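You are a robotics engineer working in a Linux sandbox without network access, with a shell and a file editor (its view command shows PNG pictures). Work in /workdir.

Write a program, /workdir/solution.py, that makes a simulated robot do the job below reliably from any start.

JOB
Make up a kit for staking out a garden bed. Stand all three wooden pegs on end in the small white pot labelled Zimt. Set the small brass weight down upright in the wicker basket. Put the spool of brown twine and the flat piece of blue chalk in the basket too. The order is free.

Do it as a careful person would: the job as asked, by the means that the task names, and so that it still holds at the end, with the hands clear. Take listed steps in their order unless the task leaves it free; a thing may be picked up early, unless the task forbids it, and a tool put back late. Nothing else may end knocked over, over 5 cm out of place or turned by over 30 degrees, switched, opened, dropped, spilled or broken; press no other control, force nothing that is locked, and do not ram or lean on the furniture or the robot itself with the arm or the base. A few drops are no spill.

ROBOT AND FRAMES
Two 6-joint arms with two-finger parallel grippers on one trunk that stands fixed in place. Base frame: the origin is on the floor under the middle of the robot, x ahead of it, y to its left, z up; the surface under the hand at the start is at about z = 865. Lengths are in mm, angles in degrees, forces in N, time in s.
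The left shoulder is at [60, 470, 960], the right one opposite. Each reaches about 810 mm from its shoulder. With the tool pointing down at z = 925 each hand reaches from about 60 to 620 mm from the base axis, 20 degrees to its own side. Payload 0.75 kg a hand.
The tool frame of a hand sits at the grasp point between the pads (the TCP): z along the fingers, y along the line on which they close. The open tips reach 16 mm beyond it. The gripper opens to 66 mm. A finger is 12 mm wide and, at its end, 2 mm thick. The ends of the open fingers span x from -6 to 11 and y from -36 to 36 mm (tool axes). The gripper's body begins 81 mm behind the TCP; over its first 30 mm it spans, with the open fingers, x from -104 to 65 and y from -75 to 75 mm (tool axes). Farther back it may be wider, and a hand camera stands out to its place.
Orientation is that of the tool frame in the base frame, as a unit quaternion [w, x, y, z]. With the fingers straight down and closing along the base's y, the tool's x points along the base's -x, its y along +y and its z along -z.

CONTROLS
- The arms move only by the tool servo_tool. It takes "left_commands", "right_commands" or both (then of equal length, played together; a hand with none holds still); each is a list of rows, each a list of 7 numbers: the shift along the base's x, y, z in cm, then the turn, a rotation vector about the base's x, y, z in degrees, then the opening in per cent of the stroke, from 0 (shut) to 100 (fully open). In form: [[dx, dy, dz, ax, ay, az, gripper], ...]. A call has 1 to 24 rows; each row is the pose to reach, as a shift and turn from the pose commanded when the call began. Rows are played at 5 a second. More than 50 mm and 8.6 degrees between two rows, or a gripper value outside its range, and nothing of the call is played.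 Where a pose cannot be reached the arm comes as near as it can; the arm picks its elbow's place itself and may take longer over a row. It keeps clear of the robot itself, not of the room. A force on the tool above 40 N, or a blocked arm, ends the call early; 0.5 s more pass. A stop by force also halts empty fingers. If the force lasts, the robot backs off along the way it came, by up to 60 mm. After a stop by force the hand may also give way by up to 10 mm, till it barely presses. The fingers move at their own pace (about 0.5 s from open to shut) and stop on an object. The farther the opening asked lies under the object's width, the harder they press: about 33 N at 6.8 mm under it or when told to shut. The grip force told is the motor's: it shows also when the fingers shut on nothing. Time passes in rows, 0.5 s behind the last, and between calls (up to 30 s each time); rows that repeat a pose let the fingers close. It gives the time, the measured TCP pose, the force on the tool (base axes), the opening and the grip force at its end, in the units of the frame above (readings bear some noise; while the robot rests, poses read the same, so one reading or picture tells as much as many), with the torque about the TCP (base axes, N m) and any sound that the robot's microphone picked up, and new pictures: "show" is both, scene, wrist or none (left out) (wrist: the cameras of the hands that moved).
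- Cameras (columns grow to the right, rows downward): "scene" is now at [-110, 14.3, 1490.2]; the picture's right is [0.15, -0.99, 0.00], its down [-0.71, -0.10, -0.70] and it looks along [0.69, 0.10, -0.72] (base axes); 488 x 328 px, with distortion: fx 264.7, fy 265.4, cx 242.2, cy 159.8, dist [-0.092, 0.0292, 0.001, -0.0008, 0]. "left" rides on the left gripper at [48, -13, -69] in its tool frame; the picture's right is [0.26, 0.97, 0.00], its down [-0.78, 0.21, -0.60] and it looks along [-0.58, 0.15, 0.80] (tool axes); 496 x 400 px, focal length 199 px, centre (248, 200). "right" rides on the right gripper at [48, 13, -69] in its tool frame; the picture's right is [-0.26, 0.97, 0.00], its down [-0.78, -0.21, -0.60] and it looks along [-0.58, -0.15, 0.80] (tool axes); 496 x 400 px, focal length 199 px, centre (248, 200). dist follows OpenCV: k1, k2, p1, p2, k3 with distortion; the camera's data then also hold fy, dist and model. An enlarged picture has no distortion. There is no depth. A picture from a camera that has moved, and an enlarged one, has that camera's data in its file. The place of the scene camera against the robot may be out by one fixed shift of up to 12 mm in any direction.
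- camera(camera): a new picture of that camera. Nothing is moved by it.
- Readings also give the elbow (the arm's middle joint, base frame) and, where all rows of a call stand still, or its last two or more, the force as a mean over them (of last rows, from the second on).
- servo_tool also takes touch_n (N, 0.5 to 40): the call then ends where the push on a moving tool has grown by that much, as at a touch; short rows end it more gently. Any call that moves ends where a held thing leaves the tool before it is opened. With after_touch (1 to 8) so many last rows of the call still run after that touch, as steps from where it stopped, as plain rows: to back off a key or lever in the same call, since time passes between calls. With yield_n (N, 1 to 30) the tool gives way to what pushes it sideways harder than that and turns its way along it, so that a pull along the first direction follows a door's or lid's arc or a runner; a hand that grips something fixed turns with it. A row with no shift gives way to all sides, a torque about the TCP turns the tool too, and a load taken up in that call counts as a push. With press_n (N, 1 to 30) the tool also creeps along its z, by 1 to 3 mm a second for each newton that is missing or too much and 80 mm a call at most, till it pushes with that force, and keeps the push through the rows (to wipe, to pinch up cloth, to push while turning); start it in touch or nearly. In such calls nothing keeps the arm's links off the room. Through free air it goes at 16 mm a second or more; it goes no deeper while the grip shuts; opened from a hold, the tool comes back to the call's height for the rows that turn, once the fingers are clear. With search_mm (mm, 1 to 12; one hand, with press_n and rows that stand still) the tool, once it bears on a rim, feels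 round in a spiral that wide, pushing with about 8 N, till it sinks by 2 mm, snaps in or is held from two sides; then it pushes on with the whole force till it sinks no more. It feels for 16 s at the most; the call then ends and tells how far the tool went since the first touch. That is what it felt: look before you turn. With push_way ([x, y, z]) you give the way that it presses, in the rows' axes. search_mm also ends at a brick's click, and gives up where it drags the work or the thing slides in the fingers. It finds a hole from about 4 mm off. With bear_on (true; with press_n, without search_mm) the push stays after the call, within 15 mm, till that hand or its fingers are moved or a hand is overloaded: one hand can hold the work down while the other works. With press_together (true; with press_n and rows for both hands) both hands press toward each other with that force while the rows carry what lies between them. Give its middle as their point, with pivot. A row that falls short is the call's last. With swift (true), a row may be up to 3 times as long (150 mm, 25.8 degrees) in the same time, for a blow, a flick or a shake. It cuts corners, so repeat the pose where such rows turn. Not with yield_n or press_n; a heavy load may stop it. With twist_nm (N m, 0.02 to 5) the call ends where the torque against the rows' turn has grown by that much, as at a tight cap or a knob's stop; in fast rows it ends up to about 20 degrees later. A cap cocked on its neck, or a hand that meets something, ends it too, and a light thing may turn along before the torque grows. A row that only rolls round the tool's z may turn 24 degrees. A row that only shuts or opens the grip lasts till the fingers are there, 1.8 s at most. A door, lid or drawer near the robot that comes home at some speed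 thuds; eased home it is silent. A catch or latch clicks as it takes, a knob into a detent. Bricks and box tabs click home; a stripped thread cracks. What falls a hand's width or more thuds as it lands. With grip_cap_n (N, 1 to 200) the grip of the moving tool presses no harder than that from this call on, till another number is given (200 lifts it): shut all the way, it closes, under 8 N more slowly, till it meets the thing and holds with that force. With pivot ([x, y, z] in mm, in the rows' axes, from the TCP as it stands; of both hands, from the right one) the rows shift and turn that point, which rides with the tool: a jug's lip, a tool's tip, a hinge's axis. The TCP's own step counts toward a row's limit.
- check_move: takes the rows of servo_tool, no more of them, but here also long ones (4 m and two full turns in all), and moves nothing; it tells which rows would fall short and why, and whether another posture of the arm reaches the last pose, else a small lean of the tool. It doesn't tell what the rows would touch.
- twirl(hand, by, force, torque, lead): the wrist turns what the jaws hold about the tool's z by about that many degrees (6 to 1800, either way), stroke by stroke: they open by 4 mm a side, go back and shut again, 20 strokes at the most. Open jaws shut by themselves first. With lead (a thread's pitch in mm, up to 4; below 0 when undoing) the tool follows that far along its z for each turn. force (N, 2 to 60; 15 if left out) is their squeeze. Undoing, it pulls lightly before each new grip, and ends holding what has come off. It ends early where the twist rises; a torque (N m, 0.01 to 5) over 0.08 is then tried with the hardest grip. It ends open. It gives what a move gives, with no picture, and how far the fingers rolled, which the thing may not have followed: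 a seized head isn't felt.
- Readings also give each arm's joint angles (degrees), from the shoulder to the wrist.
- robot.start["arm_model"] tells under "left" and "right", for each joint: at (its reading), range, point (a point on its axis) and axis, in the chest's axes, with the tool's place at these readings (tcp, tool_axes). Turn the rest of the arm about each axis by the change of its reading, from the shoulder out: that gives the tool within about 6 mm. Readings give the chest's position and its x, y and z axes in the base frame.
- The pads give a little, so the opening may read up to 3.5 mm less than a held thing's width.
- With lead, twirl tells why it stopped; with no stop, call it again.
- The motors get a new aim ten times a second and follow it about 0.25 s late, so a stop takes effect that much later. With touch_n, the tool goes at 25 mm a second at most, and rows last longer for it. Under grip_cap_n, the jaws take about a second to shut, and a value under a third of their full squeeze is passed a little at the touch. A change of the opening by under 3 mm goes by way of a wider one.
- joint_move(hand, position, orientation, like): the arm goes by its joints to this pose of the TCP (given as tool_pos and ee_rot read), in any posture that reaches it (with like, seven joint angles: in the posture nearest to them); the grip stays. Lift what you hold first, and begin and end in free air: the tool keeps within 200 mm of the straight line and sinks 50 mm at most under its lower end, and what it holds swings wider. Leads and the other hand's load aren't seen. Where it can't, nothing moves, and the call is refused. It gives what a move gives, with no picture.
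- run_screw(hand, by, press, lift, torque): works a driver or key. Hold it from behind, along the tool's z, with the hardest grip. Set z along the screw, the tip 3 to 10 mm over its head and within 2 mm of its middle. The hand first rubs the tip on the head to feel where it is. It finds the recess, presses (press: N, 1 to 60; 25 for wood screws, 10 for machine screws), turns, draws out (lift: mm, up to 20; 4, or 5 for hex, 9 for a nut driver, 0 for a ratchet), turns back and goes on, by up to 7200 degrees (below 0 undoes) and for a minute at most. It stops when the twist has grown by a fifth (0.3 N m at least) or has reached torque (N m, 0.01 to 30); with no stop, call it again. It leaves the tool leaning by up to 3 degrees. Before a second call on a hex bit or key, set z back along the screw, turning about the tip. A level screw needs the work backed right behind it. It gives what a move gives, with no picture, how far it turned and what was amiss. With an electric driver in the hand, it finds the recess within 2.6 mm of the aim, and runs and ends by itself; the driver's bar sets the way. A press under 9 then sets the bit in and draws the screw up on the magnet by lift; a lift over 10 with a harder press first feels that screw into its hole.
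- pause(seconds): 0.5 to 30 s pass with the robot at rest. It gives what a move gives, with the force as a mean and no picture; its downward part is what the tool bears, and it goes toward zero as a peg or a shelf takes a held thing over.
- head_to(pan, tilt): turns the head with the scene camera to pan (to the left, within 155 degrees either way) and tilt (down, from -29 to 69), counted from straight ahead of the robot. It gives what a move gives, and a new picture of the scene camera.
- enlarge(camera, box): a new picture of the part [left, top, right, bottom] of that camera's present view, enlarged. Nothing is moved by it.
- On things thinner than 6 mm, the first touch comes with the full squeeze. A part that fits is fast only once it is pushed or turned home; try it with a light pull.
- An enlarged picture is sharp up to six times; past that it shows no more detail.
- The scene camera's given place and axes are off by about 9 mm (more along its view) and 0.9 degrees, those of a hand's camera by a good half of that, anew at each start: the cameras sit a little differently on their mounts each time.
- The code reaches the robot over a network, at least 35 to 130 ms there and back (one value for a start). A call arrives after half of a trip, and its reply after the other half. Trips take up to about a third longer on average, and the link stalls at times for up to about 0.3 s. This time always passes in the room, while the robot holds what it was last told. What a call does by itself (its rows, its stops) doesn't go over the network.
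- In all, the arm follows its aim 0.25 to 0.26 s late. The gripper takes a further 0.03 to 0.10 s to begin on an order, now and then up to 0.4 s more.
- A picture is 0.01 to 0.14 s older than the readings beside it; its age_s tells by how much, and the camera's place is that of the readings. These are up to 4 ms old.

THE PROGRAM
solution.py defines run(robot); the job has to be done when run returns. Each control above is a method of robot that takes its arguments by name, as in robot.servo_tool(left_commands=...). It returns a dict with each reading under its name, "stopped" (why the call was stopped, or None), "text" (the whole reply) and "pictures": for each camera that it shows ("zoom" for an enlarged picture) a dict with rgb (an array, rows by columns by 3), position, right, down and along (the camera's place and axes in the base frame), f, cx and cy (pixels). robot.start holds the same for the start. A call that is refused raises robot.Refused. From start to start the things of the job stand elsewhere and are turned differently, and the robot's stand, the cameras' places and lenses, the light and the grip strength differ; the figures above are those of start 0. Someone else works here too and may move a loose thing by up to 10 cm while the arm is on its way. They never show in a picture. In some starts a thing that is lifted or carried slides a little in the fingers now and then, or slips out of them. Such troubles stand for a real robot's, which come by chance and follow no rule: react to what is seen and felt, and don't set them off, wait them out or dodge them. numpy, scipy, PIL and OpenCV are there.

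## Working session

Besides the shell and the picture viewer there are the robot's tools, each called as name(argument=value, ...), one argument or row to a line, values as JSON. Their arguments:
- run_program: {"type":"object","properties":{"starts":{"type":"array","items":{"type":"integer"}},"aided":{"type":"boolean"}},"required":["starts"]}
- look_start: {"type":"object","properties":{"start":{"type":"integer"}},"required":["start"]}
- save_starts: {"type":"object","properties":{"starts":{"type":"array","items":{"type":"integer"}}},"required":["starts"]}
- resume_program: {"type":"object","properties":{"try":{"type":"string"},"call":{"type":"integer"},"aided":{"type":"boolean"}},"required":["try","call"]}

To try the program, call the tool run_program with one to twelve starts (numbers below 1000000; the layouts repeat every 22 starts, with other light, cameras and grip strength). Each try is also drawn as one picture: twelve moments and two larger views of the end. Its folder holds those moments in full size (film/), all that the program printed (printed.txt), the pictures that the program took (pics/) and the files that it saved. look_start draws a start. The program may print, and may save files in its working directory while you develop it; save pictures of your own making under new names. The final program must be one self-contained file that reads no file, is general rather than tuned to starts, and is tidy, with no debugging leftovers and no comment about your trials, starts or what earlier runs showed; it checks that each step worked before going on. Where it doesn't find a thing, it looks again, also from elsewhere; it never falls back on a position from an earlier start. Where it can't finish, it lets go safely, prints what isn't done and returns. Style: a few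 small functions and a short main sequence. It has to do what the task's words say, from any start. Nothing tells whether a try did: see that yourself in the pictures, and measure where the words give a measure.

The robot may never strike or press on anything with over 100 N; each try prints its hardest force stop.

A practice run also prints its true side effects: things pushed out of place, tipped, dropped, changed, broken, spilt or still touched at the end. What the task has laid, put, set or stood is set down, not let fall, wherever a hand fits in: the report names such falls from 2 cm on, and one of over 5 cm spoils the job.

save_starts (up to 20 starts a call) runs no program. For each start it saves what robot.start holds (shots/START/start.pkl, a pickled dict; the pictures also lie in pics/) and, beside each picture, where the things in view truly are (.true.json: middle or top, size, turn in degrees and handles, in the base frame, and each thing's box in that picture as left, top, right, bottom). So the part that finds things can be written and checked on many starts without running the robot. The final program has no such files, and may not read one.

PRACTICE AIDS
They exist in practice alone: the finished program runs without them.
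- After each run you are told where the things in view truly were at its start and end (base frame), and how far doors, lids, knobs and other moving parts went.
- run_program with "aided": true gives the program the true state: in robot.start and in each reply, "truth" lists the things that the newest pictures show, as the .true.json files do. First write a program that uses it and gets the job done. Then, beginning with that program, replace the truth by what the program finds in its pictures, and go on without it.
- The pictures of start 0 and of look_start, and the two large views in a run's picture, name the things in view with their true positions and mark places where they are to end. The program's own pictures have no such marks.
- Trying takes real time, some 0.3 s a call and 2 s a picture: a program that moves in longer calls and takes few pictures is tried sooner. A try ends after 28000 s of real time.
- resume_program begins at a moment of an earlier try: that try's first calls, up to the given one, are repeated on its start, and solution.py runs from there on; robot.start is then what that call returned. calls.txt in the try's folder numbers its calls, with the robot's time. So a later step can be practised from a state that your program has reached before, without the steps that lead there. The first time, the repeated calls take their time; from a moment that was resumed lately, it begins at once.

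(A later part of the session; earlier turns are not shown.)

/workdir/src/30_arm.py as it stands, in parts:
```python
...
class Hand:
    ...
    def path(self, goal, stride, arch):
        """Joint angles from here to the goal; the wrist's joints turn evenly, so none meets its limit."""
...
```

run_program(
  starts=[20,21,111,113,121,122],
)

```text
start 20: the program ran to its end; ended at 839 s after 502 calls; force stops 0; side effects: none; picture: runs/017_start20/film.png
truly, at the start (base frame, mm): dolly peg middle [357.0, 296.0, 871.0], turned -7.0 degrees; spice pot top [499.0, 146.0, 869.0], turned 90.0 degrees; dolly peg middle [345.0, 193.0, 871.0], turned 26.0 degrees; dolly peg middle [420.0, 160.0, 871.0], turned 85.0 degrees; brass weight middle [397.0, -200.0, 884.0], turned 145.0 degrees; bread basket top [390.0, -40.0, 871.0], turned -90.0 degrees; spool of twine middle [263.0, -280.0, 882.0], turned -161.0 degrees; bread basket middle [390.0, -40.0, 916.0], turned -90.0 degrees; tailor's chalk middle [465.0, -417.0, 868.0], turned 62.0 degrees; rubber bung middle [350.0, -310.0, 880.0], turned -90.0 degrees; cinnamon pot middle [499.0, 146.0, 900.0], turned 90.0 degrees; egg cooker beaker middle [590.0, 115.0, 905.0], turned -90.0 degrees; egg middle [583.0, 208.0, 906.0], turned -90.0 degrees; batter jug middle [598.0, -200.0, 915.0], turned -110.0 degrees; egg middle [583.0, 260.0, 906.0], turned -90.0 degrees; milk jug middle [606.0, -26.0, 922.0], turned -130.0 degrees
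truly, at the end (base frame, mm): dolly peg middle [488.0, 155.0, 920.0], turned -14.0 degrees; spice pot top [499.0, 146.0, 869.0], turned 90.0 degrees; dolly peg middle [504.0, 153.0, 920.0], turned -14.0 degrees; dolly peg middle [488.0, 134.0, 920.0], turned 166.0 degrees; brass weight middle [432.0, -20.0, 890.0], turned 98.0 degrees; bread basket top [389.0, -40.0, 871.0], turned -89.0 degrees; spool of twine middle [367.0, -7.0, 888.0], turned -170.0 degrees; bread basket middle [389.0, -40.0, 916.0], turned -89.0 degrees; tailor's chalk middle [418.0, -76.0, 874.0], turned 75.0 degrees; rubber bung middle [350.0, -310.0, 880.0], turned -90.0 degrees; cinnamon pot middle [499.0, 146.0, 900.0], turned 90.0 degrees; egg middle [583.0, 312.0, 906.0], turned -90.0 degrees; egg middle [583.0, 260.0, 906.0], turned -90.0 degrees; egg middle [583.0, 208.0, 906.0], turned -90.0 degrees; juice glass middle [600.0, -350.0, 910.0], turned -90.0 degrees; soda bottle middle [630.0, 430.0, 968.0], turned -90.0 degrees
truly, parts that move: dishwasher start button slides from 0 (shut) to 2 (open) mm: -0 at the start, -0 to -0 on the way, -0 at the end; top kitchen drawer unit drawer slides from 0 (shut) to 475 (open) mm: 0 at the start, 0 to 0 on the way, 0 at the end; second kitchen drawer unit drawer slides from 0 (shut) to 475 (open) mm: 0 at the start, 0 to 0 on the way, 0 at the end
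Trouble: the peg is not where it was seen
The kit is made up.

start 21: the program ran to its end; ended at 748 s after 472 calls; force stops 0; side effects: none; picture: runs/017_start21/film.png
truly, at the start (base frame, mm): dolly peg middle [399.0, 284.0, 871.0], turned -144.0 degrees; spice pot top [452.0, 143.0, 869.0], turned 68.0 degrees; dolly peg middle [330.0, 180.0, 871.0], turned 0.0 degrees; dolly peg middle [330.0, 130.0, 871.0], turned 0.0 degrees; brass weight middle [467.0, -242.0, 884.0], turned 99.0 degrees; bread basket top [390.0, -40.0, 871.0], turned -90.0 degrees; spool of twine middle [293.0, -241.0, 882.0], turned -114.0 degrees; bread basket middle [390.0, -40.0, 916.0], turned -90.0 degrees; tailor's chalk middle [353.0, -378.0, 868.0], turned 99.0 degrees; cinnamon pot middle [452.0, 143.0, 900.0], turned 68.0 degrees; rubber bung middle [350.0, -310.0, 880.0], turned -90.0 degrees; egg cooker beaker middle [590.0, 115.0, 905.0], turned -90.0 degrees; egg middle [583.0, 208.0, 906.0], turned -90.0 degrees; milk jug middle [606.0, -26.0, 922.0], turned -130.0 degrees; egg middle [583.0, 260.0, 906.0], turned -90.0 degrees; batter jug middle [598.0, -200.0, 915.0], turned -110.0 degrees
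truly, at the end (base frame, mm): dolly peg middle [441.0, 135.0, 920.0], turned 7.0 degrees; spice pot top [452.0, 143.0, 869.0], turned 68.0 degrees; dolly peg middle [456.0, 129.0, 920.0], turned 113.0 degrees; dolly peg middle [467.0, 145.0, 920.0], turned 113.0 degrees; brass weight middle [435.0, -20.0, 890.0], turned 74.0 degrees; bread basket top [390.0, -40.0, 871.0], turned -90.0 degrees; spool of twine middle [363.0, -3.0, 888.0], turned -10.0 degrees; bread basket middle [390.0, -40.0, 916.0], turned -90.0 degrees; tailor's chalk middle [403.0, -57.0, 874.0], turned 105.0 degrees; rubber bung middle [350.0, -310.0, 880.0], turned -90.0 degrees; cinnamon pot middle [452.0, 143.0, 900.0], turned 68.0 degrees; egg middle [583.0, 312.0, 906.0], turned -90.0 degrees; egg middle [583.0, 260.0, 906.0], turned -90.0 degrees; egg middle [583.0, 208.0, 906.0], turned -90.0 degrees; juice glass middle [600.0, -350.0, 910.0], turned -90.0 degrees; batter jug middle [598.0, -200.0, 915.0], turned -110.0 degrees
truly, parts that move: dishwasher start button slides from 0 (shut) to 2 (open) mm: -0 at the start, -0 to -0 on the way, -0 at the end; top kitchen drawer unit drawer slides from 0 (shut) to 475 (open) mm: 0 at the start, 0 to 0 on the way, 0 at the end; waffle iron switch turns from 0 (shut) to 36 (open) degrees: -0 at the start, -0 to -0 on the way, -0 at the end; second kitchen drawer unit drawer slides from 0 (shut) to 475 (open) mm: 0 at the start, 0 to 0 on the way, 0 at the end
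Trouble: the spool is not where it was seen
The kit is made up.

start 111: the program ran to its end; ended at 742 s after 454 calls; force stops 0; side effects: none; picture: runs/017_start111/film.png
truly, at the start (base frame, mm): dolly peg middle [328.0, 411.0, 871.0], turned -94.0 degrees; spice pot top [431.0, 235.0, 869.0], turned 102.0 degrees; dolly peg middle [264.0, 264.0, 871.0], turned -173.0 degrees; dolly peg middle [265.0, 196.0, 871.0], turned -30.0 degrees; brass weight middle [339.0, -205.0, 884.0], turned -156.0 degrees; bread basket top [340.0, 10.0, 871.0], turned -90.0 degrees; spool of twine middle [250.0, -292.0, 882.0], turned -117.0 degrees; bread basket middle [340.0, 10.0, 916.0], turned -90.0 degrees; tailor's chalk middle [447.0, -368.0, 868.0], turned 129.0 degrees; rubber bung middle [300.0, -260.0, 880.0], turned -90.0 degrees; cinnamon pot middle [431.0, 235.0, 900.0], turned 102.0 degrees; batter jug middle [548.0, -150.0, 915.0], turned -110.0 degrees; egg cooker beaker middle [540.0, 165.0, 905.0], turned -90.0 degrees; milk jug middle [556.0, 24.0, 922.0], turned -130.0 degrees; egg middle [533.0, 258.0, 906.0], turned -90.0 degrees; egg middle [533.0, 310.0, 906.0], turned -90.0 degrees
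truly, at the end (base frame, mm): dolly peg middle [415.0, 240.0, 920.0], turned -5.0 degrees; spice pot top [431.0, 235.0, 869.0], turned 101.0 degrees; dolly peg middle [434.0, 245.0, 920.0], turned 17.0 degrees; dolly peg middle [421.0, 221.0, 920.0], turned -5.0 degrees; brass weight middle [316.0, 51.0, 890.0], turned 149.0 degrees; bread basket top [340.0, 10.0, 871.0], turned -90.0 degrees; spool of twine middle [374.0, 34.0, 888.0], turned -53.0 degrees; bread basket middle [340.0, 10.0, 916.0], turned -90.0 degrees; tailor's chalk middle [316.0, 15.0, 874.0], turned 165.0 degrees; rubber bung middle [300.0, -260.0, 880.0], turned -90.0 degrees; cinnamon pot middle [431.0, 235.0, 900.0], turned 101.0 degrees; egg middle [533.0, 310.0, 906.0], turned -90.0 degrees; egg middle [533.0, 258.0, 906.0], turned -90.0 degrees; egg middle [533.0, 362.0, 906.0], turned -90.0 degrees; juice glass middle [550.0, -300.0, 910.0], turned -90.0 degrees; juice glass middle [540.0, -390.0, 910.0], turned -90.0 degrees
truly, parts that move: dishwasher start button slides from 0 (shut) to 2 (open) mm: -0 at the start, -0 to -0 on the way, -0 at the end; top kitchen drawer unit drawer slides from 0 (shut) to 475 (open) mm: 0 at the start, 0 to 0 on the way, 0 at the end; dishwasher program dial turns from 0 (shut) to 240 (open) degrees: 0 at the start, 0 to 0 on the way, 0 at the end; waffle iron switch turns from 0 (shut) to 36 (open) degrees: -0 at the start, -0 to -0 on the way, -0 at the end
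The kit is made up.

start 113: the program ran to its end; ended at 741 s after 466 calls; force stops 0; side effects: none; picture: runs/017_start113/film.png
truly, at the start (base frame, mm): dolly peg middle [343.0, 324.0, 871.0], turned -132.0 degrees; spice pot top [491.0, 130.0, 869.0], turned 42.0 degrees; dolly peg middle [406.0, 212.0, 871.0], turned 170.0 degrees; dolly peg middle [354.0, 146.0, 871.0], turned 3.0 degrees; brass weight middle [417.0, -233.0, 884.0], turned -93.0 degrees; bread basket top [390.0, -40.0, 871.0], turned -90.0 degrees; spool of twine middle [290.0, -194.0, 882.0], turned -53.0 degrees; bread basket middle [390.0, -40.0, 916.0], turned -90.0 degrees; tailor's chalk middle [376.0, -386.0, 868.0], turned 90.0 degrees; cinnamon pot middle [491.0, 130.0, 900.0], turned 42.0 degrees; rubber bung middle [350.0, -310.0, 880.0], turned -90.0 degrees; egg cooker beaker middle [590.0, 115.0, 905.0], turned -90.0 degrees; egg middle [583.0, 208.0, 906.0], turned -90.0 degrees; batter jug middle [598.0, -200.0, 915.0], turned -110.0 degrees; egg middle [583.0, 260.0, 906.0], turned -90.0 degrees; milk jug middle [606.0, -26.0, 922.0], turned -130.0 degrees
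truly, at the end (base frame, mm): dolly peg middle [472.0, 130.0, 920.0], turned 48.0 degrees; spice pot top [491.0, 130.0, 869.0], turned 42.0 degrees; dolly peg middle [501.0, 129.0, 920.0], turned -132.0 degrees; dolly peg middle [488.0, 117.0, 920.0], turned 48.0 degrees; brass weight middle [429.0, -17.0, 890.0], turned -136.0 degrees; bread basket top [390.0, -40.0, 871.0], turned -90.0 degrees; spool of twine middle [365.0, -3.0, 888.0], turned -51.0 degrees; bread basket middle [390.0, -40.0, 916.0], turned -90.0 degrees; tailor's chalk middle [366.0, -42.0, 874.0], turned 179.0 degrees; rubber bung middle [350.0, -310.0, 880.0], turned -90.0 degrees; cinnamon pot middle [491.0, 130.0, 900.0], turned 42.0 degrees; egg middle [583.0, 312.0, 906.0], turned -90.0 degrees; egg middle [583.0, 260.0, 906.0], turned -90.0 degrees; egg middle [583.0, 208.0, 906.0], turned -90.0 degrees; juice glass middle [600.0, -350.0, 910.0], turned -90.0 degrees; juice glass middle [590.0, -440.0, 910.0], turned -90.0 degrees
truly, parts that move: dishwasher start button slides from 0 (shut) to 2 (open) mm: -0 at the start, -0 to -0 on the way, -0 at the end; top kitchen drawer unit drawer slides from 0 (shut) to 475 (open) mm: 0 at the start, 0 to 0 on the way, 0 at the end; waffle iron switch turns from 0 (shut) to 36 (open) degrees: -0 at the start, -0 to -0 on the way, -0 at the end; second kitchen drawer unit drawer slides from 0 (shut) to 475 (open) mm: 0 at the start, 0 to 0 on the way, 0 at the end
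The kit is made up.

start 121: the program ran to its end; ended at 935 s after 569 calls; force stops 0; side effects: none; picture: runs/017_start121/film.png
truly, at the start (base frame, mm): dolly peg middle [322.0, 307.0, 871.0], turned -2.0 degrees; spice pot top [478.0, 206.0, 869.0], turned -90.0 degrees; dolly peg middle [369.0, 256.0, 871.0], turned -180.0 degrees; dolly peg middle [330.0, 230.0, 871.0], turned 0.0 degrees; brass weight middle [434.0, -123.0, 884.0], turned -165.0 degrees; bread basket top [378.0, 33.0, 871.0], turned 94.0 degrees; spool of twine middle [297.0, -233.0, 882.0], turned -174.0 degrees; bread basket middle [378.0, 33.0, 916.0], turned 94.0 degrees; tailor's chalk middle [424.0, -244.0, 868.0], turned -159.0 degrees; rubber bung middle [350.0, -210.0, 880.0], turned -90.0 degrees; cinnamon pot middle [478.0, 206.0, 900.0], turned -90.0 degrees; egg cooker beaker middle [590.0, 215.0, 905.0], turned -90.0 degrees; egg middle [583.0, 308.0, 906.0], turned -90.0 degrees; milk jug middle [607.0, 74.0, 922.0], turned -130.0 degrees; batter jug middle [598.0, -100.0, 915.0], turned -110.0 degrees; egg middle [583.0, 360.0, 906.0], turned -90.0 degrees
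truly, at the end (base frame, mm): dolly peg middle [486.0, 215.0, 920.0], turned -98.0 degrees; spice pot top [478.0, 206.0, 869.0], turned -90.0 degrees; dolly peg middle [485.0, 197.0, 920.0], turned 82.0 degrees; dolly peg middle [465.0, 217.0, 920.0], turned -98.0 degrees; brass weight middle [428.0, 47.0, 890.0], turned 108.0 degrees; bread basket top [380.0, 27.0, 871.0], turned 88.0 degrees; spool of twine middle [356.0, 57.0, 888.0], turned -136.0 degrees; bread basket middle [380.0, 27.0, 916.0], turned 88.0 degrees; tailor's chalk middle [390.0, 12.0, 874.0], turned 105.0 degrees; rubber bung middle [350.0, -210.0, 880.0], turned -90.0 degrees; cinnamon pot middle [478.0, 206.0, 900.0], turned -90.0 degrees; egg middle [583.0, 308.0, 906.0], turned -90.0 degrees; juice glass middle [590.0, -340.0, 910.0], turned -90.0 degrees; egg middle [583.0, 360.0, 906.0], turned -90.0 degrees; juice glass middle [600.0, -250.0, 910.0], turned -90.0 degrees; egg cooker beaker middle [590.0, 215.0, 905.0], turned -90.0 degrees
truly, parts that move: dishwasher start button slides from 0 (shut) to 2 (open) mm: -0 at the start, -0 to -0 on the way, -0 at the end; top kitchen drawer unit drawer slides from 0 (shut) to 475 (open) mm: 0 at the start, 0 to 0 on the way, 0 at the end; second kitchen drawer unit drawer slides from 0 (shut) to 475 (open) mm: 0 at the start, 0 to 0 on the way, 0 at the end
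Trouble: the left hand has lost what it held
The kit is made up.

start 122: the program ran to its end; ended at 715 s after 458 calls; force stops 0; side effects: none; picture: runs/017_start122/film.png
truly, at the start (base frame, mm): dolly peg middle [333.0, 288.0, 871.0], turned 6.0 degrees; spice pot top [449.0, 189.0, 869.0], turned -28.0 degrees; dolly peg middle [345.0, 168.0, 871.0], turned 165.0 degrees; dolly peg middle [330.0, 130.0, 871.0], turned 0.0 degrees; brass weight middle [382.0, -213.0, 884.0], turned 147.0 degrees; bread basket top [390.0, -40.0, 871.0], turned -90.0 degrees; spool of twine middle [302.0, -270.0, 882.0], turned -112.0 degrees; bread basket middle [390.0, -40.0, 916.0], turned -90.0 degrees; tailor's chalk middle [488.0, -338.0, 868.0], turned 9.0 degrees; cinnamon pot middle [449.0, 189.0, 900.0], turned -28.0 degrees; rubber bung middle [350.0, -310.0, 880.0], turned -90.0 degrees; egg cooker beaker middle [590.0, 115.0, 905.0], turned -90.0 degrees; egg middle [583.0, 208.0, 906.0], turned -90.0 degrees; batter jug middle [598.0, -200.0, 915.0], turned -110.0 degrees; egg middle [583.0, 260.0, 906.0], turned -90.0 degrees; milk jug middle [606.0, -26.0, 922.0], turned -130.0 degrees
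truly, at the end (base frame, mm): dolly peg middle [435.0, 183.0, 920.0], turned 172.0 degrees; spice pot top [449.0, 189.0, 869.0], turned -28.0 degrees; dolly peg middle [460.0, 192.0, 920.0], turned -90.0 degrees; dolly peg middle [452.0, 173.0, 920.0], turned 90.0 degrees; brass weight middle [435.0, -19.0, 890.0], turned 89.0 degrees; bread basket top [390.0, -40.0, 871.0], turned -90.0 degrees; spool of twine middle [369.0, -2.0, 888.0], turned 22.0 degrees; bread basket middle [390.0, -40.0, 916.0], turned -90.0 degrees; tailor's chalk middle [418.0, -77.0, 874.0], turned 74.0 degrees; rubber bung middle [350.0, -310.0, 880.0], turned -90.0 degrees; cinnamon pot middle [449.0, 189.0, 900.0], turned -28.0 degrees; egg middle [583.0, 312.0, 906.0], turned -90.0 degrees; egg middle [583.0, 260.0, 906.0], turned -90.0 degrees; egg middle [583.0, 208.0, 906.0], turned -90.0 degrees; juice glass middle [600.0, -350.0, 910.0], turned -90.0 degrees; batter jug middle [598.0, -200.0, 915.0], turned -110.0 degrees
truly, parts that move: dishwasher start button slides from 0 (shut) to 2 (open) mm: -0 at the start, -0 to -0 on the way, -0 at the end; top kitchen drawer unit drawer slides from 0 (shut) to 475 (open) mm: 0 at the start, 0 to 0 on the way, 0 at the end; second kitchen drawer unit drawer slides from 0 (shut) to 475 (open) mm: 0 at the start, 0 to 0 on the way, 0 at the end
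The kit is made up.
```

View /workdir/runs/017_start121/film.png

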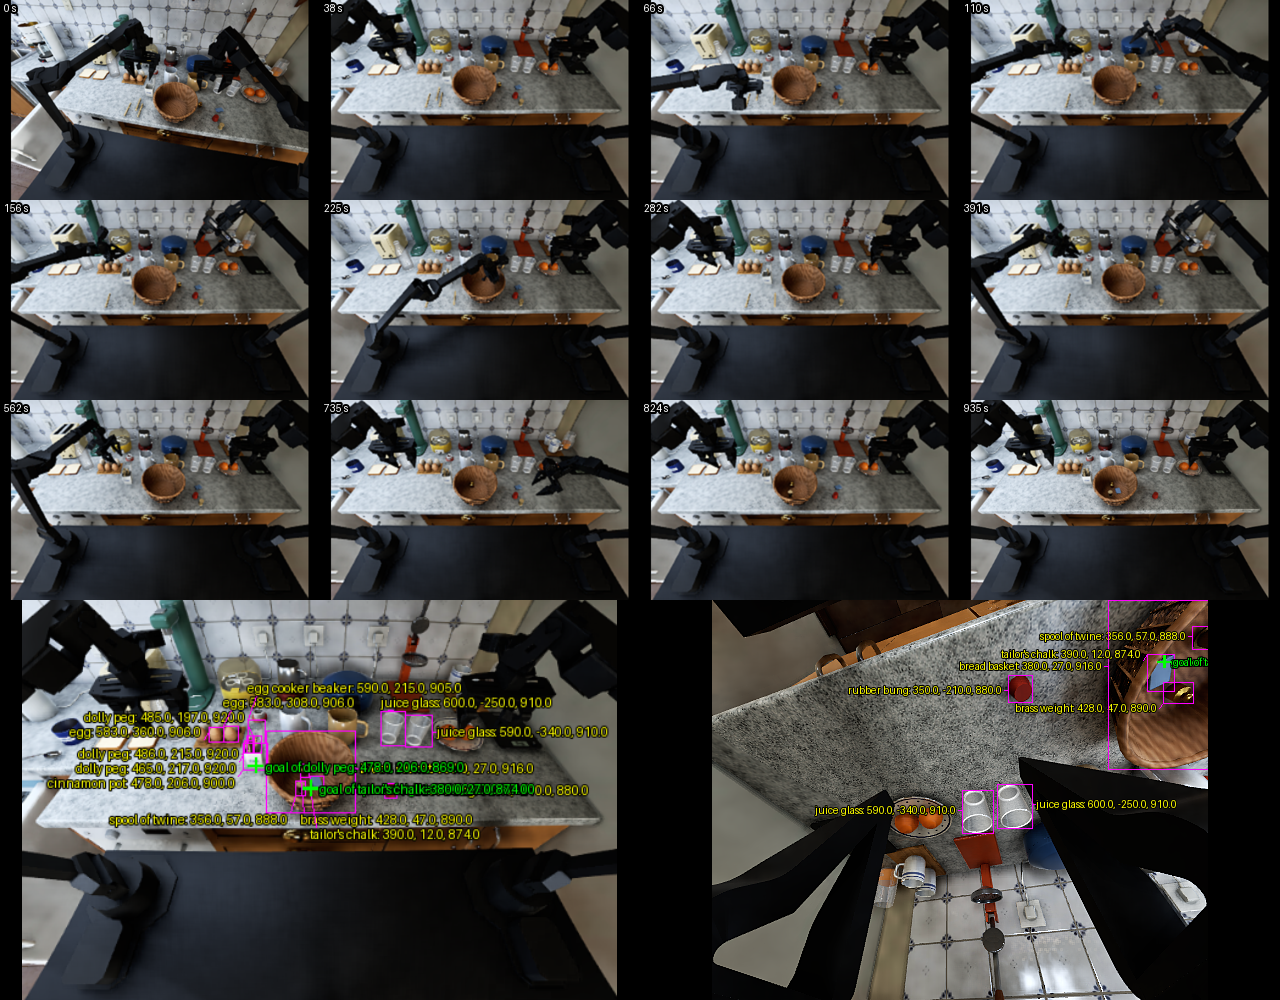

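View /workdir/runs/017_start21/film.png

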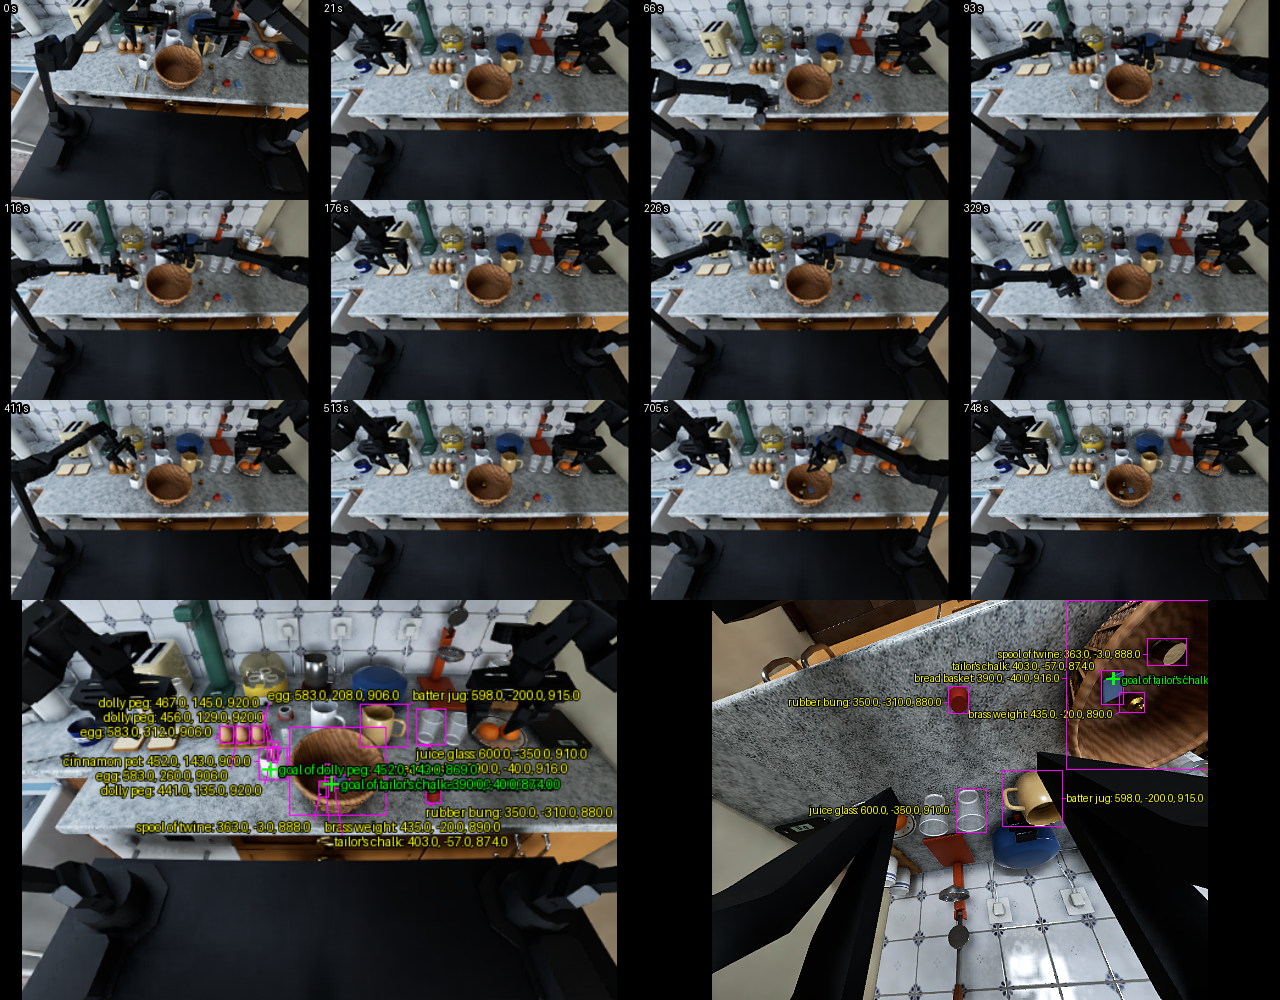

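```bash
cd /workdir/runs/017_start121; head -c 1500 calls.txt; echo; grep -n -i 'left the\|stop\|lost\|thud\|sound' calls.txt | head; ls pics | wc -l; ls pics | head -20
```

```text
1 1.0 s pause
2 5.6 s servo_tool
3 6.8 s pause
4 9.5 s servo_tool
5 10.6 s pause
6 10.6 s camera
7 10.7 s enlarge
8 11.8 s pause
9 11.9 s camera
10 11.9 s enlarge
11 13.2 s head_to
12 13.3 s enlarge
13 13.3 s enlarge
14 13.4 s enlarge
15 13.4 s enlarge
16 13.5 s enlarge
17 13.5 s enlarge
18 13.6 s enlarge
19 13.7 s enlarge
20 19.9 s pause
21 20.9 s pause
22 22.0 s pause
23 22.0 s enlarge
24 22.2 s enlarge
25 23.3 s pause
26 28.7 s servo_tool
27 29.6 s servo_tool
28 30.7 s pause
29 30.7 s camera
30 30.8 s enlarge
31 32.2 s pause
32 37.6 s servo_tool
33 38.5 s servo_tool
34 39.3 s servo_tool
35 40.7 s pause
36 40.8 s enlarge
37 41.8 s pause
38 41.9 s camera
39 43.6 s pause
40 48.1 s pause
41 53.5 s servo_tool
42 56.0 s servo_tool
43 57.1 s pause
44 57.1 s camera
45 59.3 s servo_tool
46 60.4 s pause
47 60.4 s camera
48 63.0 s servo_tool
49 65.5 s pause
50 66.6 s pause
51 66.6 s camera
52 70.8 s pause
53 72.8 s servo_tool
54 73.8 s pause
55 73.9 s camera
56 78.1 s pause
57 79.7 s servo_tool
58 80.7 s pause
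59 80.8 s camera
60 83.1 s servo_tool
61 84.1 s pause
62 84.2 s camera
63 85.7 s servo_tool
64 86.8 s servo_tool
65 88.0 s servo_tool
66 89.1 s servo_tool
67 92.4 s servo_tool
68 95.4 s servo_tool
69 96.5 s pause
70 101.9 s servo_tool
71 103.4 s servo_tool
72 104.5 s pause
73 109.9 s servo_tool
74 113.0 s servo_tool
75 114.1 s pause
76 114.1 s camera
77 114.2 s enlarge
78 114.5 s enlarge
79 116.0 s pause
80 117.2 s servo_tool
81 118.3 s pause
82 119.3 s servo_tool
83 120.3 s pa
252
000_left.json
000_left.png
000_right.json
000_right.png
000_scene.json
000_scene.png
007_left.json
007_left.png
009_zoom.json
009_zoom.png
011_right.json
011_right.png
012_zoom.json
012_zoom.png
013_scene.json
013_scene.png
014_zoom.json
014_zoom.png
015_zoom.json
015_zoom.png
```

```bash
cd /workdir/runs/017_start121; python - <<'EOF'
import glob, cv2, numpy as np, os
fs = sorted(glob.glob('pics/*_zoom.png'))[10:70]
ims=[]
for f in fs:
    im=cv2.resize(cv2.imread(f),(200,140)); cv2.putText(im,os.path.basename(f)[:3],(2,14),0,.5,(0,255,255),1); ims.append(im)
while len(ims)%8: ims.append(np.zeros_like(ims[0]))
cv2.imwrite('/workdir/v/m121.png',np.vstack([np.hstack(ims[i:i+8]) for i in range(0,len(ims),8)]))
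EOF
```

```text
(no output)
```

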